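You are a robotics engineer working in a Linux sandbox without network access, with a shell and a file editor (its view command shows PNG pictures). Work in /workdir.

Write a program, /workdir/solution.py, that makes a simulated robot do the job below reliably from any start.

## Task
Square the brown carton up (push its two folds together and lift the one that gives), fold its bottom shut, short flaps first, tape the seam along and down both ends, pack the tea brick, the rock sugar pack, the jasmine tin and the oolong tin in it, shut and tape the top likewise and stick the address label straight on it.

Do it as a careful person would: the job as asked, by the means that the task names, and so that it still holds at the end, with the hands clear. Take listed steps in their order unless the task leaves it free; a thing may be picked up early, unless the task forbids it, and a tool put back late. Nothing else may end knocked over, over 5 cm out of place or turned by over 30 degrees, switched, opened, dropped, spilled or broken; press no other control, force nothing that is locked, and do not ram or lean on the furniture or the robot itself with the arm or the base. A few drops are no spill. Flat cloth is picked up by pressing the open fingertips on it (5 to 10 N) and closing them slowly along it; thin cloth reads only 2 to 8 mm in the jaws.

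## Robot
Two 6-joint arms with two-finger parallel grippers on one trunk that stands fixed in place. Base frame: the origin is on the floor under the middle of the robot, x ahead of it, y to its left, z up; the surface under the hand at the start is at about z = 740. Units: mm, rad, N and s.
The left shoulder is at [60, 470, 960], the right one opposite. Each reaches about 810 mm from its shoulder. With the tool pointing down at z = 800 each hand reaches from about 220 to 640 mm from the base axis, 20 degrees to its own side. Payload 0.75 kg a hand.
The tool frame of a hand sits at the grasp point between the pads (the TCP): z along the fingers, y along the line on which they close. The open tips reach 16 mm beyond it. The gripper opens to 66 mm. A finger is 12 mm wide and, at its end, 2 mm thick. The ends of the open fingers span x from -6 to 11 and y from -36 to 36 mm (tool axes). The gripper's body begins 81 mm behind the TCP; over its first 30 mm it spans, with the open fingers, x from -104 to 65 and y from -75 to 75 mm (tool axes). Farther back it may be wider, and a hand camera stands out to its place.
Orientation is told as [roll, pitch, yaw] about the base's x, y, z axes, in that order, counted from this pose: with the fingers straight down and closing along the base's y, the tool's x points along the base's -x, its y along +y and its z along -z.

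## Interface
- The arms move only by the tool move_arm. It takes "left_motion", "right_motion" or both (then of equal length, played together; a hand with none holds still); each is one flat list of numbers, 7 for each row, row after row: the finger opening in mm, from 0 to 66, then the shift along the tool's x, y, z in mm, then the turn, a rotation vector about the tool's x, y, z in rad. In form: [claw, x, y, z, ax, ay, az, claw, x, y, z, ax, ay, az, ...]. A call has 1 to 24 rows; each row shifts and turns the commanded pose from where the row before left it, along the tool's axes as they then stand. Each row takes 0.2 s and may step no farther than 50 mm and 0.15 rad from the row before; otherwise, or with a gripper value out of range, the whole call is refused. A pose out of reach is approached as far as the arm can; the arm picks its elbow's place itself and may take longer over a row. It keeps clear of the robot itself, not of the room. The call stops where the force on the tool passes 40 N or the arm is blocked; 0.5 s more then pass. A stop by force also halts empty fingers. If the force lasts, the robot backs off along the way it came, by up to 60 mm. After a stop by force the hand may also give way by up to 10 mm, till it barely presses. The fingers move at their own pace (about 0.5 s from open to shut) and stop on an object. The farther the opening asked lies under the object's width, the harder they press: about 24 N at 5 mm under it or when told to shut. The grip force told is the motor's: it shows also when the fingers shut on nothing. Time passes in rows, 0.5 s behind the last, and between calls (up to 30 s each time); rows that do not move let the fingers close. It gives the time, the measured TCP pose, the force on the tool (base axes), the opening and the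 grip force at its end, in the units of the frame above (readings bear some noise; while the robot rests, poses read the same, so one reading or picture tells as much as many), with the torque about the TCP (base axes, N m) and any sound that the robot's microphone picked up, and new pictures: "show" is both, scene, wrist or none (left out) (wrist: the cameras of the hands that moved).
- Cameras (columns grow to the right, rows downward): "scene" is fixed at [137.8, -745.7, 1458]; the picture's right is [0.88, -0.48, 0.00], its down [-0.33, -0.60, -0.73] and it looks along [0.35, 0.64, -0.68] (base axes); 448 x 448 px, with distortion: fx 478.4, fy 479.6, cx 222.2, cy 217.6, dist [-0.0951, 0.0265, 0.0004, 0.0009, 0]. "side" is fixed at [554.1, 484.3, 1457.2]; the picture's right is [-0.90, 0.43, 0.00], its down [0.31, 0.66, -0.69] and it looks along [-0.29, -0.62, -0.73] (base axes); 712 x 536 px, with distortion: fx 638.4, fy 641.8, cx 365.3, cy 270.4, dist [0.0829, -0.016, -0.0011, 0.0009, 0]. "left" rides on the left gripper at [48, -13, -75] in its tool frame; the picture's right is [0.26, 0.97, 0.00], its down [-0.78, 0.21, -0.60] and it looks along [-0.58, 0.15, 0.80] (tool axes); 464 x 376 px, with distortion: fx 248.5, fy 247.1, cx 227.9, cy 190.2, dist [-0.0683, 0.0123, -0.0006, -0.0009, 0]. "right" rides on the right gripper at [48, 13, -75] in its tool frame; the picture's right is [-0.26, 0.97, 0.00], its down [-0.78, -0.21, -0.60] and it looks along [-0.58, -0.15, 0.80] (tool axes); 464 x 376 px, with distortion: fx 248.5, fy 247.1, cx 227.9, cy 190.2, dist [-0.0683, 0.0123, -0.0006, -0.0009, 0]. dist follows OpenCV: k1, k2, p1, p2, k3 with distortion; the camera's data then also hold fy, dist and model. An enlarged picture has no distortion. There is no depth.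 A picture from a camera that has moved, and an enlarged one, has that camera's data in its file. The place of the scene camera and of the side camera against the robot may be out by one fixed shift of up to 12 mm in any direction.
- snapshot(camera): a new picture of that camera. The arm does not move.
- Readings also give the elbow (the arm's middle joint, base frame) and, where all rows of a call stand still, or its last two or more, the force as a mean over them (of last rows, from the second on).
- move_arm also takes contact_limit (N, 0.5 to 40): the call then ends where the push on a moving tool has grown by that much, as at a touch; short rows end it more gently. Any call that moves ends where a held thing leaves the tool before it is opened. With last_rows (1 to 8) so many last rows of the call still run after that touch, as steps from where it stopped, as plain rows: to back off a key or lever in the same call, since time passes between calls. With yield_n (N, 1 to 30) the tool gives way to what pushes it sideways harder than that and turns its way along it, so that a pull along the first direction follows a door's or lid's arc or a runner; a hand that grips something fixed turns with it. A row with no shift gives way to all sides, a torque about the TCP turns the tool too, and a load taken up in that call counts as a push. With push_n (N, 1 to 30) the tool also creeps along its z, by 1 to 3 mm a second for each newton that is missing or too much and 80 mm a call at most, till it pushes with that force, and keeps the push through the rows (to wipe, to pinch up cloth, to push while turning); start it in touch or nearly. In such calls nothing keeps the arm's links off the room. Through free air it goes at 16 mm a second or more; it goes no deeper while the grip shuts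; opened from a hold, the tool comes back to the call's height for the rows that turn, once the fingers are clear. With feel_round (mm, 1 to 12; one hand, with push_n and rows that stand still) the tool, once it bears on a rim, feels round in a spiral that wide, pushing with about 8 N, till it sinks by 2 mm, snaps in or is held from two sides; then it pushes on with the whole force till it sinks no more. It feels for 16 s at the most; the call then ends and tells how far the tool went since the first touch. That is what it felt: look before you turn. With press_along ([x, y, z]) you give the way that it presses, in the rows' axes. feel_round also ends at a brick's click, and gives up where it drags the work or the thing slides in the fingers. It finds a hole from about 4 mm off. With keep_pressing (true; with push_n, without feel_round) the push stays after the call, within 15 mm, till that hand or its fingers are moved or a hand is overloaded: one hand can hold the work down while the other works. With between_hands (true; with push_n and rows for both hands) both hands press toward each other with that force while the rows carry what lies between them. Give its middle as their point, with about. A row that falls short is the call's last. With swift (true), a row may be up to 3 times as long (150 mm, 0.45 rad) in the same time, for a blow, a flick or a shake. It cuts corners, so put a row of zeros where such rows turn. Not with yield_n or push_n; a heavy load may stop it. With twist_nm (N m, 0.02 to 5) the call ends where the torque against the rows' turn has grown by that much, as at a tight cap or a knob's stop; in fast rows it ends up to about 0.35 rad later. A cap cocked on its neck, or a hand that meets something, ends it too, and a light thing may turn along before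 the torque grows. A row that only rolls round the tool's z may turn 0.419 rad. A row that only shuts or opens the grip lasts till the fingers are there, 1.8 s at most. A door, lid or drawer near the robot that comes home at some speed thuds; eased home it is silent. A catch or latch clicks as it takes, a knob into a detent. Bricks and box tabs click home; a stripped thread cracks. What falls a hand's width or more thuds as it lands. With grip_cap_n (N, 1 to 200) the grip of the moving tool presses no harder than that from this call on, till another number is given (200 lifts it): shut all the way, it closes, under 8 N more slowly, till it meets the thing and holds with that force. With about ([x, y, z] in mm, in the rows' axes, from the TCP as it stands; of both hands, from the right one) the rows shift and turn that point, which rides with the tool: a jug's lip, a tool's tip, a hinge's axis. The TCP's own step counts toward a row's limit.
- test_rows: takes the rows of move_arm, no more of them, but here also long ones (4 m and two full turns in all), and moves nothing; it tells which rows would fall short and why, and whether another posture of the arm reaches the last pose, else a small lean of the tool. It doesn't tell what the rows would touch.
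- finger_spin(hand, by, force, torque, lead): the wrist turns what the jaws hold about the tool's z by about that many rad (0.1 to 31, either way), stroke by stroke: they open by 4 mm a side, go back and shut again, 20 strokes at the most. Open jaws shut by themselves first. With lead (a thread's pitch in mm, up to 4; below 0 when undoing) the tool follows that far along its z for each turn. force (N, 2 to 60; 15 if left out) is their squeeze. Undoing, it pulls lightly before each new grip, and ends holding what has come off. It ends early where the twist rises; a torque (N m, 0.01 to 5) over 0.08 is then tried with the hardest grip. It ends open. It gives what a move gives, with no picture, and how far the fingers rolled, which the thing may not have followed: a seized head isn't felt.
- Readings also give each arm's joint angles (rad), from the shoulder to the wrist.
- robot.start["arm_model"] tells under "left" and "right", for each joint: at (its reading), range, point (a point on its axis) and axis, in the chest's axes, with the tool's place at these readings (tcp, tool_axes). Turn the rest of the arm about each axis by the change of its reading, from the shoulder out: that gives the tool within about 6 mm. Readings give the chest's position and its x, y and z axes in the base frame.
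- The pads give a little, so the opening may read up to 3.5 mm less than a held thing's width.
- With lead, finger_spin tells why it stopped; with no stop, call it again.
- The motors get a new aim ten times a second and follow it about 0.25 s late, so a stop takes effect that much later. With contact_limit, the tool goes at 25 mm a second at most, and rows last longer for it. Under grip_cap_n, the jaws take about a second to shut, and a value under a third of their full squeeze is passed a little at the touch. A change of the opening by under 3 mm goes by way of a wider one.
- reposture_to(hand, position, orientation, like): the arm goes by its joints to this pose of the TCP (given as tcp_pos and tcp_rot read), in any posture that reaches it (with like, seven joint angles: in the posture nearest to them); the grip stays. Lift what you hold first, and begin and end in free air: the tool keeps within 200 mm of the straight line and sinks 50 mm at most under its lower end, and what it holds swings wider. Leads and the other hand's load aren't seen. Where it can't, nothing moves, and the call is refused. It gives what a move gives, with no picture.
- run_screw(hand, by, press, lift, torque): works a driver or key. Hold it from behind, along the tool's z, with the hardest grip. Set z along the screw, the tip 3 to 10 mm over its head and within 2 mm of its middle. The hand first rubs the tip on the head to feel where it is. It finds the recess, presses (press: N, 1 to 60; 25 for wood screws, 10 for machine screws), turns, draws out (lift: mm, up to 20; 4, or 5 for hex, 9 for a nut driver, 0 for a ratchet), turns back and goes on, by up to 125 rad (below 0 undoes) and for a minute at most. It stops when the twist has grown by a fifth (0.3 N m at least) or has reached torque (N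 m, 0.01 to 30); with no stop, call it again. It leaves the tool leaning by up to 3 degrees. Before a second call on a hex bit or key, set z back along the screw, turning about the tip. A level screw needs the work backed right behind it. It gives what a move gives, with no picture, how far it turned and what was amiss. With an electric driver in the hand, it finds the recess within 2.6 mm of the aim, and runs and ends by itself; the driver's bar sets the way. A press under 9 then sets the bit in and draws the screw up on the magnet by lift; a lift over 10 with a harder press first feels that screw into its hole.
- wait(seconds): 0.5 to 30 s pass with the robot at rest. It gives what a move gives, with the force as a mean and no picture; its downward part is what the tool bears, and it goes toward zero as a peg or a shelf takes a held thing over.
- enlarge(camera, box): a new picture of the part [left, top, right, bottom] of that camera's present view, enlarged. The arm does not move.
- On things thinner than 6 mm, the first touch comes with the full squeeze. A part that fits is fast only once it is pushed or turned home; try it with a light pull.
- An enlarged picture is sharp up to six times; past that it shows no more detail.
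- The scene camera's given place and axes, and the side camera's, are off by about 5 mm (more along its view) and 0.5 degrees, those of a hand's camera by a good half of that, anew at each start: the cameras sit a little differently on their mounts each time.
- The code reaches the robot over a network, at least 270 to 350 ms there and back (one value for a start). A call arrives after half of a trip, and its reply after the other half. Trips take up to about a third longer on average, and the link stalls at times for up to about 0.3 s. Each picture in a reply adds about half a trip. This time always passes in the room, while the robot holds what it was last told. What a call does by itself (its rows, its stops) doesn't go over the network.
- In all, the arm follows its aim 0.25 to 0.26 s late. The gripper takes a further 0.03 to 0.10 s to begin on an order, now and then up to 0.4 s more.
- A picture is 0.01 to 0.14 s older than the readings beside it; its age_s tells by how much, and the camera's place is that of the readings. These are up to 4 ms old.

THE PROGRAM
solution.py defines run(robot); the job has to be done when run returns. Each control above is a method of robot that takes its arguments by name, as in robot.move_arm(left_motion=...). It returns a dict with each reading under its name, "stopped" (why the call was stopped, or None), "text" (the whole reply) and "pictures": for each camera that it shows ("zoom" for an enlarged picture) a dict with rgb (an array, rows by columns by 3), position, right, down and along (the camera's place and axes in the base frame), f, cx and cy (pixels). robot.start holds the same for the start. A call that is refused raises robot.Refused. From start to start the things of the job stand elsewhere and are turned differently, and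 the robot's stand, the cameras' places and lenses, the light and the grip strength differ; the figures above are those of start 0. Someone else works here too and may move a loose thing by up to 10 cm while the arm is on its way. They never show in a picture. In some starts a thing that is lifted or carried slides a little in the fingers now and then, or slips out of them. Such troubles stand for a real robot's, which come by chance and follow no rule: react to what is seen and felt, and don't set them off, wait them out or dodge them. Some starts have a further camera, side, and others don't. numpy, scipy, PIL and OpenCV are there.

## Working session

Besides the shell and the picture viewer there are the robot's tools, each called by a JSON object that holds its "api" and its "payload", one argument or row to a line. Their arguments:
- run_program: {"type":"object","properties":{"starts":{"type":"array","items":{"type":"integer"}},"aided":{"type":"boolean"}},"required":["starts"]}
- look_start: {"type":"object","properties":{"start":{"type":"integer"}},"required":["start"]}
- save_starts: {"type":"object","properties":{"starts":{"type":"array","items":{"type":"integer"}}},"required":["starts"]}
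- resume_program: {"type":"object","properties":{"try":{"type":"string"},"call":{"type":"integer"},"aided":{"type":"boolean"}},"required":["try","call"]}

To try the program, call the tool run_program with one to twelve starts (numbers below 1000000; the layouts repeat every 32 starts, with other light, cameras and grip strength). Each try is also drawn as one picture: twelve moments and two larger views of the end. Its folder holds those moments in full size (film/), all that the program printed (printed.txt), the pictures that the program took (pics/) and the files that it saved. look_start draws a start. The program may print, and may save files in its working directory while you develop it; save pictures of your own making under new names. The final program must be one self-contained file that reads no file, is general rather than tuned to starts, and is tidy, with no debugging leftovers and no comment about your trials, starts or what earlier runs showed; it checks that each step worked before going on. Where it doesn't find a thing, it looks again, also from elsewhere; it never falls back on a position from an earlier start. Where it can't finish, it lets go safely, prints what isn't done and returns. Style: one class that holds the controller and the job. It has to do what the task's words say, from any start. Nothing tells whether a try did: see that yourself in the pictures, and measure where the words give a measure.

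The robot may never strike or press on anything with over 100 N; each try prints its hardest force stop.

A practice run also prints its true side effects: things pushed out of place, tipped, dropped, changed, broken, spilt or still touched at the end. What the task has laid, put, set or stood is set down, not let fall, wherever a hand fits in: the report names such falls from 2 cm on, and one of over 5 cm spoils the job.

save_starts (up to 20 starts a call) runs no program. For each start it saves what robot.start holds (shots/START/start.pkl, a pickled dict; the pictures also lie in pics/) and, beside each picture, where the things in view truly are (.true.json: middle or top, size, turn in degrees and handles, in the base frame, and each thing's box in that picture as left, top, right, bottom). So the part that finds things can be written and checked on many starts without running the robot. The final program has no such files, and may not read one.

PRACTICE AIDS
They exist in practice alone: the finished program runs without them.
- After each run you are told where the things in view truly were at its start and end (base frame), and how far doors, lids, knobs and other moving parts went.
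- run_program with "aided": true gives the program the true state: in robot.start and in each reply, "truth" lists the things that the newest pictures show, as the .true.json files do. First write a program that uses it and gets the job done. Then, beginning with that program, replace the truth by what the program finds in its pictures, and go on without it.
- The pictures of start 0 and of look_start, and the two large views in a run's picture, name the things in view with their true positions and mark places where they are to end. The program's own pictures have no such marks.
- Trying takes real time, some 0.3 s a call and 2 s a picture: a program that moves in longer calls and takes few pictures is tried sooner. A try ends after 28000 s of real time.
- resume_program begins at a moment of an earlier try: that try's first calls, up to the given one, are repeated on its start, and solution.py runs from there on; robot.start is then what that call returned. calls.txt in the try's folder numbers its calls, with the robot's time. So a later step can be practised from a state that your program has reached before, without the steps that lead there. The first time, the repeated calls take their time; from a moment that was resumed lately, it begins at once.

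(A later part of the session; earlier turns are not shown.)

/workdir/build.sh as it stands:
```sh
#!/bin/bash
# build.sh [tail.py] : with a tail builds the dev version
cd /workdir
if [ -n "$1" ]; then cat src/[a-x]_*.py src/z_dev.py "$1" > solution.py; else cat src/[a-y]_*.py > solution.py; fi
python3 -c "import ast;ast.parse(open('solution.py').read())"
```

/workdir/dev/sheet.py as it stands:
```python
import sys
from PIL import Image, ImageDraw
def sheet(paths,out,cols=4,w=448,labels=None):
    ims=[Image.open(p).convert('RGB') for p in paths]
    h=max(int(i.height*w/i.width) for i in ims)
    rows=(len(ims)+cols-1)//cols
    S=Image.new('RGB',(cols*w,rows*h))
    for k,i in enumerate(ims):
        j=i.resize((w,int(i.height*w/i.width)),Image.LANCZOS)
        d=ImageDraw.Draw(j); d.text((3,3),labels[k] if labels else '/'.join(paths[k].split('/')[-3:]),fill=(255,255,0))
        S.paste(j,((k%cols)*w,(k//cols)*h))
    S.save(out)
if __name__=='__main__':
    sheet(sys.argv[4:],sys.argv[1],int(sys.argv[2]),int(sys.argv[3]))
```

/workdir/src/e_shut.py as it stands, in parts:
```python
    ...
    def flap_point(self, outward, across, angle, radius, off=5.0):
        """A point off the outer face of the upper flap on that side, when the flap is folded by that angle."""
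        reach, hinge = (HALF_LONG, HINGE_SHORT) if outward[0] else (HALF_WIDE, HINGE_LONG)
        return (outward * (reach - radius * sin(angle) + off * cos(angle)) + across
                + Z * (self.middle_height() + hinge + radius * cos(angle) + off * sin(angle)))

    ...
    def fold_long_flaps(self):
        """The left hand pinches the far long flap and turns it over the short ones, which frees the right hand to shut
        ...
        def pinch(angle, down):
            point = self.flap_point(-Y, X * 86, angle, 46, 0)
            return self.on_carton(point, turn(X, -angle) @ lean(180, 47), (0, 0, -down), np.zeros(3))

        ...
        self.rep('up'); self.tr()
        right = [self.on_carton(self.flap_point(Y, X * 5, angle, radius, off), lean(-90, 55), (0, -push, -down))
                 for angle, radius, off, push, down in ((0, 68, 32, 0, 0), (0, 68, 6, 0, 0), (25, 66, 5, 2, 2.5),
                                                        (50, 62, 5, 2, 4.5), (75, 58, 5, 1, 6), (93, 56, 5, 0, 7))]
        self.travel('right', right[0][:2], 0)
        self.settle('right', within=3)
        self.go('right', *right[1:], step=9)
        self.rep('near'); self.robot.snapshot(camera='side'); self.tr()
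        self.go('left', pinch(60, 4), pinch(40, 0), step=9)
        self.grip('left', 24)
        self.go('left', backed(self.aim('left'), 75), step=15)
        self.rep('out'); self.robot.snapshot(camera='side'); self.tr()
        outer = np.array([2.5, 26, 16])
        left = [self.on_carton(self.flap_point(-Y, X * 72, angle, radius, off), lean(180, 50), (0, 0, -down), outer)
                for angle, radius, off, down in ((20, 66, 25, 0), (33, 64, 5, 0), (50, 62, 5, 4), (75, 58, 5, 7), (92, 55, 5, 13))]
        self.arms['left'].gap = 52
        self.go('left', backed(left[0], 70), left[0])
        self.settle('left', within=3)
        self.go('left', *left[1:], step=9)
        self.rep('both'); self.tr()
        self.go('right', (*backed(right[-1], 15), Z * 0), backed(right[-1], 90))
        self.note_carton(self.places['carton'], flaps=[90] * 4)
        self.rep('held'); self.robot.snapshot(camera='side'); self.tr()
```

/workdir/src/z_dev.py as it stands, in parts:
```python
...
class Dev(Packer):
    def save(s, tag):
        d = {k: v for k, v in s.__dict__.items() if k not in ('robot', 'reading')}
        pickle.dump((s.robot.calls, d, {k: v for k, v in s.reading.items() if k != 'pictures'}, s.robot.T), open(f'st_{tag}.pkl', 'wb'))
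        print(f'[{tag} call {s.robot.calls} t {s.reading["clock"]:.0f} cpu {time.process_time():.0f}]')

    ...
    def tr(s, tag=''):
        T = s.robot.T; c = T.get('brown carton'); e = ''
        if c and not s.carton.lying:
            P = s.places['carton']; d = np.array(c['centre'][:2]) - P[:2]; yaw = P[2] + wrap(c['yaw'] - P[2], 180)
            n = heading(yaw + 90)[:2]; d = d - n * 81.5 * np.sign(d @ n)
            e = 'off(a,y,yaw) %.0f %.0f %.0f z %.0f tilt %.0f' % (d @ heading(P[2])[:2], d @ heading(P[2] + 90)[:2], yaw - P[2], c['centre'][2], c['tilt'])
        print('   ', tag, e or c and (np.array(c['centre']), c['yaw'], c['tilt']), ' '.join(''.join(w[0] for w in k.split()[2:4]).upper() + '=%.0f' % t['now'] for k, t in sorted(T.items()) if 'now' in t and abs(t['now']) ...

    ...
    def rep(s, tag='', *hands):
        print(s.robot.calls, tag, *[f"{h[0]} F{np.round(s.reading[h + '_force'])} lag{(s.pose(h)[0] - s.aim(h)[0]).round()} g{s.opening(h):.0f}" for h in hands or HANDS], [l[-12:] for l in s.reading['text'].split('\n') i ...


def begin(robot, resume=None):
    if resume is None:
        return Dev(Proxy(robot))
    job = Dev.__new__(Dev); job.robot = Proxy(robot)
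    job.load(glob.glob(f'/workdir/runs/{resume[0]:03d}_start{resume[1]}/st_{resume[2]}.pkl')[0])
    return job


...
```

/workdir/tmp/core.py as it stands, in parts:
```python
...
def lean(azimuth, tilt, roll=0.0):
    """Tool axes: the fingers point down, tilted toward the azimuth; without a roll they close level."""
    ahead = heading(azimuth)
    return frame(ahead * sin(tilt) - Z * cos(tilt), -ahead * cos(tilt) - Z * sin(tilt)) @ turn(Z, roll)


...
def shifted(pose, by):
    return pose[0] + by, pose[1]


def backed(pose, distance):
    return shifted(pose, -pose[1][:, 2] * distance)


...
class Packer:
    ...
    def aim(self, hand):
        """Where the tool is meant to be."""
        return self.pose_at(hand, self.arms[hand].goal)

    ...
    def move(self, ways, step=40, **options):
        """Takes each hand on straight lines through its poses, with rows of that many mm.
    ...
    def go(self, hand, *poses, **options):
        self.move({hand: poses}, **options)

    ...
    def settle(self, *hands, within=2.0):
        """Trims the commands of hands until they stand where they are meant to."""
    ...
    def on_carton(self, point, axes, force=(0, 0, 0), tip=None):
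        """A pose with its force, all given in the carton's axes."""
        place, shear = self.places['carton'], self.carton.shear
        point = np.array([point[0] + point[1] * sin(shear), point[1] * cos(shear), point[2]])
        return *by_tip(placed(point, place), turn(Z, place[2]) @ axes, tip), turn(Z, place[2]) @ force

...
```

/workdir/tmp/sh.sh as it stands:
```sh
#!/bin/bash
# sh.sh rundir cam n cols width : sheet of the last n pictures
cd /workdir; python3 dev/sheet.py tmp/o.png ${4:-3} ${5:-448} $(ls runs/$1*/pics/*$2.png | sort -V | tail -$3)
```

{"api": "resume_program", "payload": {
  "try": "072_start20",
  "call": 73,
  "aided": true
}}

```text
start 20: the program ran to its end; ended at 356 s after 88 calls; force stops 0; side effects: parcel back bottom is still touched; parcel front bottom is still touched; picture: runs/076_start20/film.png
truly, at the start (base frame, mm): tea brick middle [459.0, 28.0, 753.0], turned 38.0 degrees; brown carton inside top [494.0, -162.0, 823.0], turned -119.0 degrees; rock sugar pack middle [338.0, 165.0, 758.0], turned -128.0 degrees; jasmine tin middle [342.0, -2.0, 760.0], turned -118.0 degrees; oolong tin middle [432.0, 221.0, 760.0], turned 81.0 degrees; address label middle [606.0, 90.0, 815.0], turned -127.0 degrees; brown carton back bottom flap middle [376.0, -279.0, 751.0], turned to 0.0 degrees (shut 90.0, open 0.0); brown carton front bottom flap middle [453.0, -140.0, 742.0], turned to 0.0 degrees (shut 90.0, open 0.0); brown carton left bottom flap middle [471.0, -115.0, 748.0], turned to 0.0 degrees (shut 90.0, open 0.0); brown carton right bottom flap middle [364.0, -308.0, 745.0], turned to -0.0 degrees (shut 90.0, open 0.0); brown carton back wall middle [456.0, -324.0, 751.0], turned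 to 178.0 degrees (shut 90.0, open 0.0); brown carton left wall middle [548.0, -157.0, 748.0], turned to 2.0 degrees (shut 90.0, open 0.0); brown carton right wall middle [441.0, -350.0, 745.0], turned to 2.0 degrees (shut 90.0, open 0.0); brown carton back top flap middle [535.0, -368.0, 751.0], turned to 0.0 degrees (shut 90.0, open 0.0); brown carton front top flap middle [613.0, -228.0, 742.0], turned to 0.0 degrees (shut 90.0, open 0.0); brown carton left top flap middle [624.0, -200.0, 748.0], turned to 0.0 degrees (shut 90.0, open 0.0)
truly, at the end (base frame, mm): brown carton middle [305.0, -207.0, 868.0], turned -73.0 degrees; tea brick middle [459.0, 28.0, 753.0], turned 38.0 degrees; brown carton inside top [383.0, -183.0, 914.0], turned -73.0 degrees; rock sugar pack middle [338.0, 165.0, 758.0], turned -128.0 degrees; jasmine tin middle [342.0, -2.0, 760.0], turned -118.0 degrees; oolong tin middle [432.0, 221.0, 760.0], turned 81.0 degrees; address label middle [606.0, 90.0, 815.0], turned -127.0 degrees; brown carton left bottom flap middle [363.0, -115.0, 917.0], turned to 88.9 degrees (shut 90.0, open 0.0); brown carton front bottom flap middle [342.0, -196.0, 930.0], turned to 74.9 degrees (shut 90.0, open 0.0); brown carton back bottom flap middle [426.0, -171.0, 937.0], turned to 64.9 degrees (shut 90.0, open 0.0); brown carton left wall middle [352.0, -76.0, 869.0], turned to 89.6 degrees (shut 90.0, open 0.0); brown carton back wall middle [462.0, -160.0, 870.0], turned to 90.4 degrees (shut 90.0, open 0.0); brown carton right bottom flap middle [404.0, -252.0, 917.0], turned to 88.7 degrees (shut 90.0, open 0.0); brown carton left top flap middle [353.0, -76.0, 782.0], turned to 0.0 degrees (shut 90.0, open 0.0); brown carton right wall middle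 [416.0, -290.0, 869.0], turned to 89.6 degrees (shut 90.0, open 0.0); brown carton back top flap middle [471.0, -158.0, 780.0], turned to -11.2 degrees (shut 90.0, open 0.0)
truly, parts that move: brown carton back bottom flap turns from 90 (shut) to 0 (open) degrees: 0 at the start, -2.1 to 64.9 on the way, 64.9 at the end; brown carton front bottom flap turns from 90 (shut) to 0 (open) degrees: 0 at the start, -2.7 to 90.3 on the way, 74.9 at the end; brown carton left bottom flap turns from 90 (shut) to 0 (open) degrees: 0 at the start, 0 to 119 on the way, 88.9 at the end; brown carton right bottom flap turns from 90 (shut) to 0 (open) degrees: -0 at the start, -0 to 107 on the way, 88.7 at the end; brown carton back wall turns from 90 (shut) to 0 (open) degrees: 178 at the start, 45 to 178 on the way, 90.4 at the end; brown carton left wall turns from 90 (shut) to 0 (open) degrees: 2 at the start, 2 to 135 on the way, 89.6 at the end; brown carton right wall turns from 90 (shut) to 0 (open) degrees: 2 at the start, 2 to 135 on the way, 89.6 at the end; brown carton back top flap turns from 90 (shut) to 0 (open) degrees: 0 at the start, -11.2 to 1.6 on the way, -11.2 at the end
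84
123  seen [ 401.4 -187.3  110.     5.7    0.2    0.5    0.2    0.5] agree 0.61 true-seen [ 3.6 -0.7]
        off(a,y,yaw) 6 -4 0 z 871 tilt 90 LW=84
[stood call 123 t 284 cpu 6]
131 pushed l F[-4.  5. -1.] lag[ 0.  1. -2.] g0 r F[-4. -2. -2.] lag[ 1. -2.  1.] g66 
     off(a,y,yaw) 7 -3 3 z 871 tilt 90 LW=84
132 pushed l F[-6. 10.  3.] lag[-1.  1. -1.] g0 r F[-2. -7.  0.] lag[ 6. -6.  2.] g66 
     off(a,y,yaw) 7 -3 3 z 871 tilt 90 LB=23 LW=84 RB=17
133 pushed l F[-4.  8.  4.] lag[-2. -1. -1.] g0 r F[ 3. -3.  7.] lag[ 4. -6.  1.] g66 
     off(a,y,yaw) 5 -1 2 z 871 tilt 90 BB=-2 FB=-3 LB=50 LW=85 RB=44
134 pushed l F[-3.  6.  5.] lag[ 0. -1.  1.] g0 r F[ 3. -1.  5.] lag[ 2. -5. -1.] g66 
     off(a,y,yaw) 2 0 1 z 871 tilt 90 FB=-2 LB=80 LW=87 RB=75
135 pushed l F[ 2. -3.  6.] lag[-2.  1. -9.] g0 r F[2. 0. 5.] lag[ 2. -5. -0.] g66 
     off(a,y,yaw) 1 1 -0 z 871 tilt 90 FT=2 LB=119 LW=88 RB=102
136 shorts l F[ 0. -0. -0.] lag[ 0.  0. -0.] g0 r F[2. 0. 4.] lag[-1.  0. -1.] g66 
     off(a,y,yaw) 5 3 -0 z 871 tilt 90 FT=2 LB=108 LW=89 RB=103
137 centre l F[ 1. -1. -1.] lag[0. 0. 1.] g0 r F[ 1. -1.  4.] lag[-3. -0. -4.] g66 
     off(a,y,yaw) 11 5 -1 z 871 tilt 90 FT=2 LB=105 LW=88 RB=106
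139 handed l F[ 3. -7.  0.] lag[2. 1. 8.] g0 r F[ 1. -2.  4.] lag[-4. -0. -6.] g66 
     off(a,y,yaw) 11 5 -1 z 871 tilt 90 FT=2 LB=97 LW=88 RB=106
[shorts call 140 t 313 cpu 6]
146 pinch l F[-4.  6.  0.] lag[-1. -2.  1.] g3 r F[ 1. -2.  5.] lag[-4. -0. -7.] g65 
     off(a,y,yaw) 12 2 -2 z 871 tilt 90 LB=96 LW=88 RB=107
147 rolled l F[-2.  2. 12.] lag[-3. -0.  1.] g3 r F[ 1. -2.  3.] lag[-4.  0. -7.] g66 
     off(a,y,yaw) 12 2 -2 z 871 tilt 90 BB=45 LB=96 LW=88 RB=107
149 up l F[-0. -1. 10.] lag[-3. -0.  1.] g3 r F[-0. -0. -2.] lag[-3.  5.  3.] g66 
     off(a,y,yaw) 12 2 -2 z 871 tilt 90 BB=46 LB=85 LW=88 RB=88
152 near l F[ 1.  1. 11.] lag[4. 5. 0.] g3 r F[ 1.  1. 14.] lag[3. 1. 6.] g0 
     off(a,y,yaw) 9 -9 -0 z 871 tilt 90 BB=47 FB=90 LB=90 LW=90 RB=90
156 out l F[ 3. -6. -1.] lag[ 1.  1. -0.] g23 r F[-0. -1. 14.] lag[4. 0. 6.] g0 
     off(a,y,yaw) 10 -3 -0 z 871 tilt 90 BB=28 BT=2 FB=90 FT=4 LB=90 LW=90 RB=90
159 both l F[ 1.  4. 21.] lag[16.  7. 10.] g54 r F[-0.  2. 12.] lag[4. 0. 3.] g0 
     off(a,y,yaw) 10 15 -0 z 868 tilt 89 BB=65 BT=2 FB=90 FT=17 LB=90 LW=90 RB=90
160 held l F[ 0.  6. 23.] lag[16.  7. 10.] g54 r F[ 2.  3. -1.] lag[ 2.  1. -2.] g0 
     off(a,y,yaw) 9 16 -0 z 868 tilt 89 BB=65 BT=-11 FB=75 FT=17 LB=89 LW=90 RB=89
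[longs call 161 t 355 cpu 7]
```

```bash
cd /workdir; head -30 runs/076_start20/printed.txt | cut -c1-170; tmp/sh.sh 076 side 4 2 700
```

```text
88 push l F[-4. 15.  2.] lag[4. 2. 3.] g0 r F[  2. -13.   0.] lag[-3.  1. -1.] g0 
     (array([ 459., -180.,  742.]), -84.0, 0) LW=2
89 lift l F[-2. 12. -1.] lag[2. 1. 3.] g0 r F[  5. -13.  -2.] lag[-4.  3. -1.] g0 
     (array([ 458., -181.,  742.]), -83.0, 0) LW=10
91 40 l F[-0.  4. 12.] lag[2. 3. 2.] g0 r F[ 3. -6. -0.] lag[-3. -5. -1.] g0 
     (array([ 458., -182.,  742.]), -83.0, 0) LW=40
93 84 l F[ 5. -3.  0.] lag[2. 3. 2.] g0 r F[-2. -6. 26.] lag[ 0. -4.  1.] g0 
     (array([ 464., -180.,  744.]), -85.0, 1) LW=85
94 105 l F[ 5. -4. -1.] lag[-1.  1. -0.] g0 r F[-0.  1. 14.] lag[1. 1. 2.] g0 
     (array([ 464., -180.,  742.]), -85.0, 0) LW=107
95 137 l F[ 4. -3. -0.] lag[-2.  1. -1.] g0 r F[-6. -6. 11.] lag[  2. -11.  -2.] g0 
     (array([ 463., -185.,  742.]), -84.0, 0) LW=135
104  seen [ 459.3 -197.9   95.9   11.    -0.5   -0.     2.     0.5] agree 0.77 true-seen [ 5.2 -0.6]
        (array([ 462., -183.,  742.]), -84.0, 0) LW=78
[tube call 104 t 245 cpu 2]
[ 400. -190.  110.]
112 set l F[ 2. -1. -0.] lag[-2.  0. -1.] g66 r F[ 2.  1. 10.] lag[ 4. -4.  1.] g3 
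     off(a,y,yaw) 26 -9 0 z 872 tilt 90 LW=78
114 square l F[-3.  8. -1.] lag[0. 1. 0.] g0 r F[ 1. -1.  9.] lag[ 3. -4.  1.] g3 
     off(a,y,yaw) -23 -6 0 z 872 tilt 90 LW=96
115 back l F[ 0. -3. -2.] lag[ 1.  1. -0.] g0 r F[ 0. -2. 10.] lag[ 4. -4.  1.] g3 
     off(a,y,yaw) 8 -6 0 z 872 tilt 90 LW=84
123  seen [ 401.4 -187.3  110.     5.7    0.2    0.5    0.2    0.5] agree 0.61 true-seen [ 3.6 -0.7]
        off(a,y,yaw) 6 -4 0 z 871 tilt 90 LW=84
[stood call 123 t 284 cpu 6]
131 pushed l F[-4.  5. -1.] lag[ 0.  1. -2.] g0 r F[-4. -2. -2.] lag[ 1. -2.  1.] g66 
     off(a,y,yaw) 7 -3 3 z 871 tilt 90 LW=84
132 pushed l F[-6. 10.  3.] lag[-1.  1. -1.] g0 r F[-2. -7.  0.] lag[ 6. -6.  2.] g66 
     off(a,y,yaw) 7 -3 3 z 871 tilt 90 LB=23 LW=84 RB=17
133 pushed l F[-4.  8.  4.] lag[-2. -1. -1.] g0 r F[ 3. -3.  7.] lag[ 4. -6.  1.] g66 
```

View /workdir/tmp/o.png

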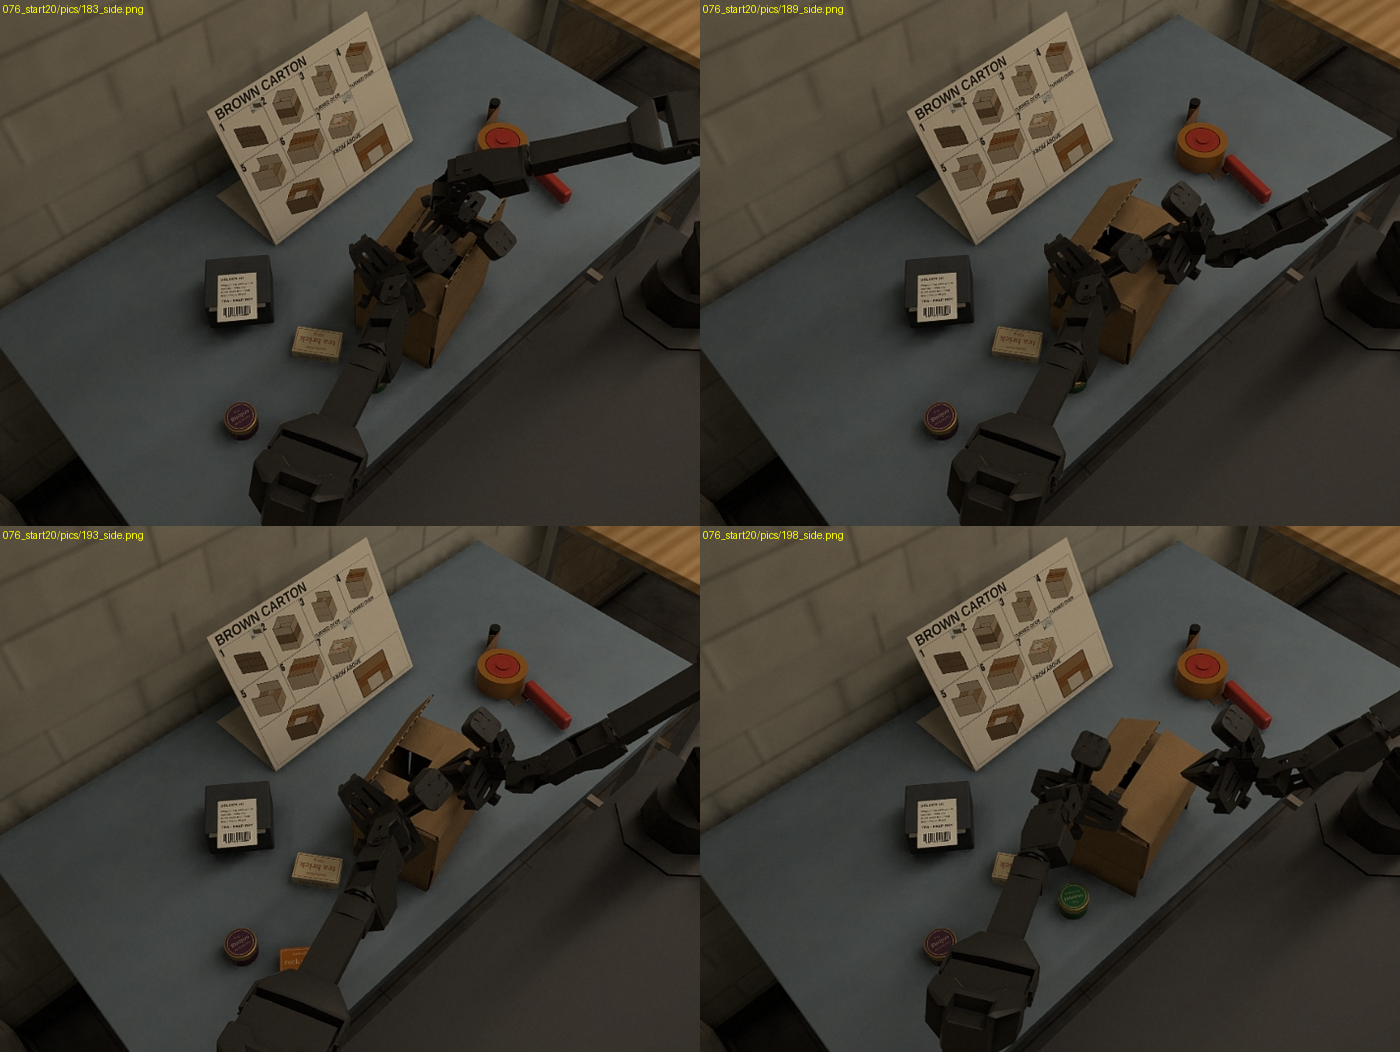

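```bash
cd /workdir; python3 - <<'E'
s=open('/workdir/src/e_shut.py').read()
old=s[s.index("        outer = np.array([2.5, 26, 16])"):s.index("        self.rep('both')")]
new='''        outer = np.array([2.5, 26, 16])
        left = [self.on_carton(self.flap_point(-Y, X * 70, angle, radius, off), lean(180, 50), (0, push, -down), outer)
                for angle, radius, off, push, down in ((15, 68, 25, 0, 0), (28, 68, 5, 0, 0), (45, 68, 4, 2.5, 2.5),
                                                       (62, 67, 4, 2.5, 4.5), (78, 62, 3, 1, 6), (91, 56, 2, 0, 11))]
        self.arms['left'].gap = 52
        self.go('left', backed(left[0], 70), left[0])
        self.settle('left', within=3)
        for pose in left[1:]:
            self.move({'left': [pose], 'right': [(*right[-1][:2], right[-1][2] - pose[2] * (0.7, 0.7, 0))]}, step=9)
            self.rep('far'); self.tr()
'''
s=s.replace(old,new).replace("        self.rep('both'); self.tr()\n","")
s=s.replace("self.go('left', pinch(60, 4), pinch(40, 0), step=9)","self.go('left', pinch(62, 4), step=9)\n        self.tr(); self.robot.wait(seconds=20); self.tr()\n        self.go('left', pinch(40, 0), step=9)")
open('/workdir/src/e_shut.py','w').write(s)
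E
cat > tmp/run.py <<'E'

@guarded
def run(robot):
    j=begin(robot,(76,20,'shorts'))
    j.fold_long_flaps(); j.save('longs')
E
./build.sh tmp/run.py
```

```text
(no output)
```

{"api": "resume_program", "payload": {
  "try": "076_start20",
  "call": 140,
  "aided": true
}}

```text
start 20: the program ran to its end; ended at 382 s after 28 calls; force stops 0; side effects: parcel back bottom is still touched; parcel front bottom is still touched; picture: runs/077_start20/film.png
truly, at the start (base frame, mm): tea brick middle [459.0, 28.0, 753.0], turned 38.0 degrees; brown carton inside top [494.0, -162.0, 823.0], turned -119.0 degrees; rock sugar pack middle [338.0, 165.0, 758.0], turned -128.0 degrees; jasmine tin middle [342.0, -2.0, 760.0], turned -118.0 degrees; oolong tin middle [432.0, 221.0, 760.0], turned 81.0 degrees; address label middle [606.0, 90.0, 815.0], turned -127.0 degrees; brown carton back bottom flap middle [376.0, -279.0, 751.0], turned to 0.0 degrees (shut 90.0, open 0.0); brown carton front bottom flap middle [453.0, -140.0, 742.0], turned to 0.0 degrees (shut 90.0, open 0.0); brown carton left bottom flap middle [471.0, -115.0, 748.0], turned to 0.0 degrees (shut 90.0, open 0.0); brown carton right bottom flap middle [364.0, -308.0, 745.0], turned to -0.0 degrees (shut 90.0, open 0.0); brown carton back wall middle [456.0, -324.0, 751.0], turned to 178.0 degrees (shut 90.0, open 0.0); brown carton left wall middle [548.0, -157.0, 748.0], turned to 2.0 degrees (shut 90.0, open 0.0); brown carton right wall middle [441.0, -350.0, 745.0], turned to 2.0 degrees (shut 90.0, open 0.0); brown carton back top flap middle [535.0, -368.0, 751.0], turned to 0.0 degrees (shut 90.0, open 0.0); brown carton front top flap middle [613.0, -228.0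, 742.0], turned to 0.0 degrees (shut 90.0, open 0.0); brown carton left top flap middle [624.0, -200.0, 748.0], turned to 0.0 degrees (shut 90.0, open 0.0)
truly, at the end (base frame, mm): brown carton middle [321.0, -201.0, 871.0], turned -74.0 degrees; tea brick middle [459.0, 28.0, 753.0], turned 38.0 degrees; brown carton inside top [400.0, -178.0, 916.0], turned -74.0 degrees; rock sugar pack middle [338.0, 165.0, 758.0], turned -128.0 degrees; jasmine tin middle [342.0, -2.0, 760.0], turned -118.0 degrees; oolong tin middle [432.0, 221.0, 760.0], turned 81.0 degrees; address label middle [606.0, 90.0, 815.0], turned -127.0 degrees; brown carton left bottom flap middle [380.0, -110.0, 918.0], turned to 90.0 degrees (shut 90.0, open 0.0); brown carton back bottom flap middle [440.0, -167.0, 922.0], turned to 90.3 degrees (shut 90.0, open 0.0); brown carton left wall middle [369.0, -71.0, 871.0], turned to 89.5 degrees (shut 90.0, open 0.0); brown carton front bottom flap middle [360.0, -190.0, 922.0], turned to 90.3 degrees (shut 90.0, open 0.0); brown carton back wall middle [479.0, -156.0, 871.0], turned to 90.5 degrees (shut 90.0, open 0.0); brown carton right bottom flap middle [421.0, -247.0, 918.0], turned to 90.0 degrees (shut 90.0, open 0.0); brown carton left top flap middle [369.0, -71.0, 784.0], turned to 0.0 degrees (shut 90.0, open 0.0); brown carton right wall middle [432.0, -286.0, 871.0], turned to 89.5 degrees (shut 90.0, open 0.0); brown carton back top flap middle [478.0, -156.0, 780.0], turned to 0.6 degrees (shut 90.0, open 0.0)
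truly, parts that move: brown carton back bottom flap turns from 90 (shut) to 0 (open) degrees: 0 at the start, -2.1 to 90.3 on the way, 90.3 at the end; brown carton front bottom flap turns from 90 (shut) to 0 (open) degrees: 0 at the start, -2.7 to 90.3 on the way, 90.3 at the end; brown carton left bottom flap turns from 90 (shut) to 0 (open) degrees: 0 at the start, 0 to 119 on the way, 90 at the end; brown carton right bottom flap turns from 90 (shut) to 0 (open) degrees: -0 at the start, -0 to 107 on the way, 90 at the end; brown carton back wall turns from 90 (shut) to 0 (open) degrees: 178 at the start, 45 to 178 on the way, 90.5 at the end; brown carton left wall turns from 90 (shut) to 0 (open) degrees: 2 at the start, 2 to 135 on the way, 89.5 at the end; brown carton right wall turns from 90 (shut) to 0 (open) degrees: 2 at the start, 2 to 135 on the way, 89.5 at the end; brown carton back top flap turns from 90 (shut) to 0 (open) degrees: 0 at the start, 0 to 0.7 on the way, 0.6 at the end
146 pinch l F[-7.  8.  1.] lag[-1. -3.  0.] g3 r F[ 2. -2.  3.] lag[-4. -0. -7.] g66 
     off(a,y,yaw) 12 2 -2 z 871 tilt 90 LB=96 LW=88 RB=107
147 rolled l F[-2.  1. 10.] lag[-3.  0.  1.] g3 r F[ 0. -1.  4.] lag[-4.  0. -7.] g66 
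     off(a,y,yaw) 12 3 -2 z 871 tilt 90 BB=45 LB=96 LW=89 RB=107
149 up l F[-0.  0. 11.] lag[-4.  0. -0.] g3 r F[-1. -0. -2.] lag[-3.  5.  3.] g66 
     off(a,y,yaw) 12 2 -2 z 871 tilt 90 BB=46 LB=85 LW=89 RB=88
152 near l F[-0.  2. 11.] lag[ 2.  4. -0.] g3 r F[ 0.  1. 15.] lag[4. 2. 6.] g0 
     off(a,y,yaw) 10 -6 -0 z 871 tilt 90 BB=47 FB=90 LB=90 LW=90 RB=90
     off(a,y,yaw) 10 -6 -0 z 871 tilt 90 BB=62 FB=90 LB=90 LW=90 RB=90
     off(a,y,yaw) 10 -6 -0 z 871 tilt 90 BB=63 FB=90 LB=90 LW=90 RB=90
158 out l F[ 3. -6. -1.] lag[1. 1. 0.] g24 r F[ 0. -0. 15.] lag[4. 1. 6.] g0 
     off(a,y,yaw) 8 -6 -1 z 871 tilt 90 BB=36 FB=90 LB=90 LW=90 RB=90
162 far l F[ 6. -8. -0.] lag[3. 1. 0.] g52 r F[ 0.  0. 16.] lag[4. 1. 6.] g0 
     off(a,y,yaw) 8 -6 -1 z 871 tilt 90 BB=36 FB=90 LB=90 LW=90 RB=90
163 far l F[ 8. -7.  1.] lag[-2. -0. -4.] g53 r F[-2. -0. 12.] lag[4. 1. 6.] g0 
     off(a,y,yaw) 9 -1 -1 z 871 tilt 90 BB=48 FB=90 FT=4 LB=90 LW=90 RB=90
164 far l F[2. 1. 4.] lag[ 1. -0. -6.] g53 r F[-1. -2. 13.] lag[4. 0. 5.] g0 
     off(a,y,yaw) 9 -1 -1 z 871 tilt 90 BB=67 FB=90 FT=5 LB=90 LW=90 RB=90
165 far l F[ 1. -1.  7.] lag[ 4.  2. -6.] g52 r F[-0. -1. 13.] lag[5. 1. 6.] g0 
     off(a,y,yaw) 9 -1 -1 z 871 tilt 90 BB=88 FB=90 FT=5 LB=90 LW=90 RB=90
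166 far l F[ 0. -2. 17.] lag[ 2. -1.  6.] g52 r F[ 0.  2. 14.] lag[4. 1. 5.] g0 
     off(a,y,yaw) 9 -1 -1 z 871 tilt 90 BB=90 FB=90 FT=5 LB=90 LW=90 RB=90
167 held l F[-0. -1. 18.] lag[ 4. -1.  6.] g52 r F[ 1.  3. -1.] lag[ 1. -1. -3.] g0 
     off(a,y,yaw) 9 -1 -1 z 871 tilt 90 BB=90 FB=90 FT=5 LB=90 LW=90 RB=90
[longs call 168 t 382 cpu 1]
```

```bash
cd /workdir; cat > tmp/run.py <<'E'

@guarded
def run(robot):
    j=begin(robot,(77,20,'longs'))
    p=j.aim('left'); f=j.arms['left'].force
    for n in (0,1,2,6):
        for k in range(n): j.robot.wait(seconds=30)
        j.go('left',(*shifted(p,Z*20),Z*0),shifted(p,Z*70),step=10); j.robot.snapshot(camera='side'); j.tr(n*30)
        j.robot.wait(seconds=10); j.tr('  +10')
        j.go('left',(*shifted(p,Z*20),Z*-5),(*p,f),step=8); j.tr('  down')
E
./build.sh tmp/run.py
```

```text
(no output)
```

{"api": "resume_program", "payload": {
  "try": "077_start20",
  "call": 168,
  "aided": true
}}

```text
start 20: the program ran to its end; ended at 727 s after 25 calls; force stops 0; side effects: parcel back bottom is still touched; parcel front bottom is still touched; picture: runs/078_start20/film.png
truly, at the start (base frame, mm): tea brick middle [459.0, 28.0, 753.0], turned 38.0 degrees; brown carton inside top [494.0, -162.0, 823.0], turned -119.0 degrees; rock sugar pack middle [338.0, 165.0, 758.0], turned -128.0 degrees; jasmine tin middle [342.0, -2.0, 760.0], turned -118.0 degrees; oolong tin middle [432.0, 221.0, 760.0], turned 81.0 degrees; address label middle [606.0, 90.0, 815.0], turned -127.0 degrees; brown carton back bottom flap middle [376.0, -279.0, 751.0], turned to 0.0 degrees (shut 90.0, open 0.0); brown carton front bottom flap middle [453.0, -140.0, 742.0], turned to 0.0 degrees (shut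 90.0, open 0.0); brown carton left bottom flap middle [471.0, -115.0, 748.0], turned to 0.0 degrees (shut 90.0, open 0.0); brown carton right bottom flap middle [364.0, -308.0, 745.0], turned to -0.0 degrees (shut 90.0, open 0.0); brown carton back wall middle [456.0, -324.0, 751.0], turned to 178.0 degrees (shut 90.0, open 0.0); brown carton left wall middle [548.0, -157.0, 748.0], turned to 2.0 degrees (shut 90.0, open 0.0); brown carton right wall middle [441.0, -350.0, 745.0], turned to 2.0 degrees (shut 90.0, open 0.0); brown carton back top flap middle [535.0, -368.0, 751.0], turned to 0.0 degrees (shut 90.0, open 0.0); brown carton front top flap middle [613.0, -228.0, 742.0], turned to 0.0 degrees (shut 90.0, open 0.0); brown carton left top flap middle [624.0, -200.0, 748.0], turned to 0.0 degrees (shut 90.0, open 0.0)
truly, at the end (base frame, mm): brown carton middle [323.0, -200.0, 871.0], turned -74.0 degrees; tea brick middle [459.0, 28.0, 753.0], turned 38.0 degrees; brown carton inside top [402.0, -177.0, 916.0], turned -74.0 degrees; rock sugar pack middle [338.0, 165.0, 758.0], turned -128.0 degrees; jasmine tin middle [342.0, -2.0, 760.0], turned -118.0 degrees; oolong tin middle [432.0, 221.0, 760.0], turned 81.0 degrees; address label middle [606.0, 90.0, 815.0], turned -127.0 degrees; brown carton left bottom flap middle [382.0, -109.0, 918.0], turned to 90.0 degrees (shut 90.0, open 0.0); brown carton back bottom flap middle [441.0, -167.0, 922.0], turned to 90.3 degrees (shut 90.0, open 0.0); brown carton left wall middle [371.0, -70.0, 871.0], turned to 89.7 degrees (shut 90.0, open 0.0); brown carton front bottom flap middle [362.0, -189.0, 922.0], turned to 90.3 degrees (shut 90.0, open 0.0); brown carton back wall middle [480.0, -155.0,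 871.0], turned to 90.3 degrees (shut 90.0, open 0.0); brown carton right bottom flap middle [422.0, -246.0, 918.0], turned to 90.0 degrees (shut 90.0, open 0.0); brown carton left top flap middle [371.0, -70.0, 784.0], turned to 0.0 degrees (shut 90.0, open 0.0); brown carton right wall middle [433.0, -285.0, 871.0], turned to 89.7 degrees (shut 90.0, open 0.0); brown carton front top flap middle [324.0, -200.0, 780.0], turned to 1.0 degrees (shut 90.0, open 0.0)
truly, parts that move: brown carton back bottom flap turns from 90 (shut) to 0 (open) degrees: 0 at the start, -1.4 to 90.3 on the way, 90.3 at the end; brown carton front bottom flap turns from 90 (shut) to 0 (open) degrees: 0 at the start, -1.4 to 90.3 on the way, 90.3 at the end; brown carton left bottom flap turns from 90 (shut) to 0 (open) degrees: 0 at the start, 0 to 97.3 on the way, 90 at the end; brown carton right bottom flap turns from 90 (shut) to 0 (open) degrees: -0 at the start, -0 to 107 on the way, 90 at the end; brown carton back wall turns from 90 (shut) to 0 (open) degrees: 178 at the start, 90.2 to 178 on the way, 90.3 at the end; brown carton left wall turns from 90 (shut) to 0 (open) degrees: 2 at the start, 2 to 89.8 on the way, 89.7 at the end; brown carton right wall turns from 90 (shut) to 0 (open) degrees: 2 at the start, 2 to 89.8 on the way, 89.7 at the end; brown carton back top flap turns from 90 (shut) to 0 (open) degrees: 0 at the start, 0 to 1.1 on the way, 0.9 at the end
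    0 off(a,y,yaw) 9 -2 -1 z 871 tilt 90 BB=49 FB=52 FT=2 LB=88 LW=90 RB=87
      +10 off(a,y,yaw) 9 -2 -1 z 871 tilt 90 BB=49 FB=52 FT=2 LB=88 LW=90 RB=87
      down off(a,y,yaw) 9 -2 -1 z 871 tilt 90 BB=90 FB=90 FT=2 LB=90 LW=90 RB=90
    30 off(a,y,yaw) 9 -2 -1 z 871 tilt 90 BB=52 FB=52 LB=88 LW=90 RB=88
      +10 off(a,y,yaw) 9 -2 -1 z 871 tilt 90 BB=52 FB=52 LB=88 LW=90 RB=88
      down off(a,y,yaw) 8 -2 -1 z 871 tilt 90 BB=90 FB=90 LB=90 LW=90 RB=90
    60 off(a,y,yaw) 9 -3 -1 z 871 tilt 90 BB=52 FB=52 LB=88 LW=90 RB=88
      +10 off(a,y,yaw) 9 -3 -1 z 871 tilt 90 BB=52 FB=52 LB=88 LW=90 RB=88
      down off(a,y,yaw) 9 -3 -1 z 871 tilt 90 BB=90 FB=90 LB=90 LW=90 RB=90
    180 off(a,y,yaw) 9 -3 -1 z 871 tilt 90 BB=52 FB=52 LB=88 LW=90 RB=88
      +10 off(a,y,yaw) 9 -3 -1 z 871 tilt 90 BB=52 FB=52 LB=88 LW=90 RB=88
      down off(a,y,yaw) 9 -3 -1 z 871 tilt 90 BB=90 FB=90 LB=90 LW=90 RB=90
```

```bash
cd /workdir; for n in 043 044 047 048 049; do echo "#### $n"; cat runs/${n}_start7/solution.py | grep -v '^$'; done; grep -n "def gun\|def jpath" -A14 dev/lib2.py | head -60
```

```text
#### 043
import sys; sys.path.insert(0,'/workdir/dev')
from lib2 import *
@guarded
def run(robot):
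    b=start(robot,(39,174)); c=np.array([396,-153.5,0]); a=unit([-.89,.46,0]); n=np.cross(a,Z); box=[cbox(c,a,930)]
    b.by('right',0*Z,show='scene'); gunin(b,c,a); b.rep('right')
    b.by('right',[0,0,-30*(b.cmd['right'][0][2]>790)],step=15); b.grip('right',0); gunin(b,c,a)
    b.by('right',[0,0,60],step=20); gunin(b,c,a)
    b.by('right',[0,0,220],step=20); gunin(b,c,a)
    g=np.array((45,0,-4)); q0=b.q('right')
    b.move(right=jpath('right',[q0,(-.2,-.2,1.95,0,.3,.2),(-.2,-.3,2.2,0,-.45,.2)]),show='scene');gunin(b,c,a)
    P=lambda x,z,f:gunpose3(c+a*x+n*4+Z*z,gunframe(azi(n),f),g)
    b.transit('right',*P(-165,890,185),None,box,(GUNPTS-g)@GR,flip=True,show='both'); gunin(b,c,a); b.rep('right')
    b.r.snapshot(camera='left'); zoom(b,c-a*165+Z*950,70)
    b.to('right',*P(-165,1000,185));gunin(b,c,a); b.rep('right')
    b.to('right',*P(-65,1000,160));gunin(b,c,a); b.rep('right')
    b.to('right',*P(-65,990,160));gunin(b,c,a); b.rep('right')
#### 044
import sys; sys.path.insert(0,'/workdir/dev')
from lib2 import *
import lib1
@guarded
def run(robot):
    b=start(robot,(43,182)); c=np.array([396,-153.5,0]); a=unit([-.89,.46,0]); n=np.cross(a,Z); box=[cbox(c,a,930)]
    g=np.array((47,9,-3))
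    P=lambda x,z,f:gunpose3(c+a*x-n*3+Z*z,gunframe(azi(n),f),g)
    def go(x,z,f,**k):
        p,R=P(x,z,f); b.to('right',p,R,step=8,**k); b.rep2((x,z,f)); gunin(b,c,a)
    go(-135,880,185,show='scene'); go(-110,880,185)
    go(-110,915,185); go(-110,950,185); go(-98,955,180); go(-70,935,165); go(-10,930,150); zoom(b,c-a*80+Z*915,80,'side')
    b.by('left',Z*55,step=10); b.by('left',Z*20+a*40+n*160,show='scene'); b.rep2('left off')
    go(40,928,140); go(100,928,130); zoom(b,c+a*80+Z*915,55)
#### 047
import sys; sys.path.insert(0,'/workdir/dev')
from lib2 import *
import lib1
@guarded
def run(robot):
    b=start(robot,(46,193)); c=np.array([397,-151.5,0]); a=unit([-.89,.46,0]); n=np.cross(a,Z); box=[cbox(c,a,930)]
    g=np.array((53,0,-3))
    P=lambda x,z,f:gunpose3(c+a*x-n*1+Z*z,gunframe(azi(n),f),g)
    def go(x,z,f,**k):
        p,R=P(x,z,f); b.to('right',p,R,step=8,**k); gun4(b,c,a,(x,z,f))
    go(60,926,145)
    R=lean(-95,55,'d405_up'); p=c+n*60+a*10
    b.jmove('left',tcp(p+Z*960,R),R,0); b.fix('left',tcp(p+Z*950,R),n=1); b.by('left',-Z*62,step=12,show='scene'); b.rep3('press')
    go(105,924,128); go(122,926,122); go(130,920,120); go(126,905,120); go(118,890,120); go(114,875,120); go(114,855,120); zoom(b,c+a*110+Z*900,55)
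    go(160,865,125); go(200,900,140); go(200,980,150)
    b.by('left',Z*70,step=15)
    p,R=lookpose('left',c+a*110+Z*900,-a*1+-n*.9-Z*.9,260,-Z); b.transit('left',p,R,66,box,show='both')
#### 048
import sys; sys.path.insert(0,'/workdir/dev')
from lib2 import *
import lib1
@guarded
def run(robot):
    b=start(robot,(47,198)); c=np.array([397,-151.5,0]); a=unit([-.89,.46,0]); n=np.cross(a,Z); box=[cbox(c,a,930)]
    g=np.array((53,0,-3))
    P=lambda x,z,f:gunpose3(c+a*x+n*1+Z*z,gunframe(azi(n),f),g)
    def go(x,z,f,**k):
        p,R=P(x,z,f); b.to('right',p,R,step=8,**k); gun4(b,c,a,(x,z,f))
    go(118,926,112); go(124,922,100); go(120,912,95); go(112,900,95); go(110,885,98); go(110,870,102); go(110,855,106); zoom(b,c+a*110+Z*900,55)
    go(110,855,120);go(160,865,125); go(200,900,140); go(220,980,150)
    b.by('left',Z*70,step=15)
    p,R=lookpose('left',c+a*110+Z*900,-a*1+-n*.9-Z*.9,260,-Z); b.transit('left',p,R,66,box,show='both')
#### 049
import sys; sys.path.insert(0,'/workdir/dev')
from lib2 import *
import lib1
@guarded
def run(robot):
    b=start(robot,(48,211)); c=np.array([397,-151.5,0]); a=unit([-.89,.46,0]); n=np.cross(a,Z); box=[cbox(c,a,930)]
    g=np.array((53,0,-3))
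    b.by('left',[0,200,100])
    b.by('right',Z*60)
    qa,qb=(-.2,-.2,1.95,0,.3,.2),(-.2,-.3,2.2,0,-.45,.2)
    b.transit('right',*fk('right',qb)[:2],None,box,(GUNPTS-g)@GR,flip=True)
    G=Rz(D(10)); R=G@GR; p=np.array([360,-624,769.])+G@[45,0,-2]
    b.move(right=jpath('right',[qb,qa,ik('right',p+Z*280,R)[0]]),show='scene'); gunin(b,c,a)
    b.to('right',p+Z*40,R); b.fix('right',p+Z*40,n=1); b.by('right',-Z*42,step=8); b.grip('right',50); b.by('right',Z*120,show='scene'); b.tr('gun')
    # flip
    c,a,n=cframe(b); print(c,a)
    def left(roll,tilt,P,sq):
        R=rv(a*D(roll))@lean(azi(-a),90,'d405_up'); R=rv(np.cross(Z,-a)*D(tilt))@R
        return tcp(P+a*(113-sq),R),R
    def right(P,sq):
        R=frame(unit(a+n*.7-Z*.55),x=a)
        return tcp(P-a*(113-sq),R),R
    P=c+Z*872
    for s in(1,-1):
        print(s,[(r,ik('left',*left(s*r,t,P+Z*z,10))[0]) for r,t,z in((180,20,0),(135,0,40),(90,0,40),(45,0,30),(0,30,-75))])
    print(ik('right',*right(P,0)),ik('right',*right(P-Z*75,0)))
51:def gunload(g): return (GUNPTS-g)*[-1,1,-1]
52-def gripR(tilt): return Ry(-D(tilt))@np.diag([-1.,1,-1])
53:def gunpose2(P,G,g,tilt): return np.array(P,float)+G@(np.array(g)-ROLLER),G@gripR(tilt)
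54:def gunload2(g,tilt): return (GUNPTS-g)@gripR(tilt)
55-GR=np.diag([1.,-1,-1])
56:def gunpose3(P,G,g): return np.array(P,float)+G@(np.array(g)-ROLLER),G@GR
57-def repost(b,h,p,R,flip):
58-    q,m=ik(h,p,R,flip)
59-    b.last=b.r.reposture_to(hand=h,position=[float(v) for v in p],orientation=[float(v) for v in torpy(R)],like=[float(v) for v in(q[0],q[1],0,*q[2:])]); b.cmd[h]=(np.array(p,float),R)
60:def jpath(h,qs,gap=None,step=39,turn=.125):
61-    ways=[]
62-    for qa,qb in zip(qs,qs[1:]):
63-        qa,qb=np.array(qa),np.array(qb); n=1
64-        while True:
65-            W=[fk(h,qa+(qb-qa)*i/n)[:2] for i in range(n+1)]
66-            if all(np.linalg.norm(x[0]-y[0])<step and np.linalg.norm(lg(x[1].T@y[1]))<turn for x,y in zip(W,W[1:])): break
67-            n+=1
68-        ways+=[(x,y,gap) for x,y in W[1:]]
69-    return ways
70-from scipy.optimize import least_squares
71-def truegun(b,G0):
72-    t=truth(b.last).get('red tape gun')
73-    if not t: return None
74-    o=np.array(t['handles'][0],float); d=np.array(t['centre'])-o
--
80:def gunin(b,c,a):
81-    p,R=b.pose('right'); k=truegun(b,R@GR)
82-    if k is None: return print('no gun')
83-    o,G=k; r=o+G@ROLLER-c; n=np.cross(a,Z)
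84-    print('   grip',((p-o)@G).round(1),'rot',np.degrees(lg(GR@R.T@G)).round(1),'roller a,n,z',np.array([r@a,r@n,r[2]]).round(1))
85-    return o,G
86-def rep3(b,tag=''):
87-    L=b.last; T=truth(L); c=T.get('brown carton')
88-    print(b.calls,tag,'F',L['left_force'],L['right_force'],'lag',(b.pose('left')[0]-b.cmd['left'][0]).round(),(b.pose('right')[0]-b.cmd['right'][0]).round(),'gap',L['left_finger_gap'],L['right_finger_gap'],c and (c['centre'],c['yaw'],c['tilt']),[l for l in L['text'].split('\n') if 'sound' in l or 'heard' in l] or '')
89-B.rep3=rep3
90:def gun4(b,c,a,tag=''):
91-    p,R=b.pose('right'); k=truegun(b,R@GR); L=b.last; T=truth(L); C=T.get('brown carton')
92-    if k is None: return print('no gun')
93-    o,G=k; r=o+G@ROLLER-c; n=np.cross(a,Z); u=G[:,0]
94-    print(b.calls,tag,'F',np.array([np.dot(L['right_force'],v) for v in(a,n,Z)]).round(),'rot',np.degrees(lg(GR@R.T@G)).round(),'roller',np.array([r@a,r@n,r[2]]).round(),'phi',round(np.degrees(np.arctan2(-u@a,u[2]))%360),C and C['centre'],*[l for l in L['text'].split('\n') if 'heard' in l])
```

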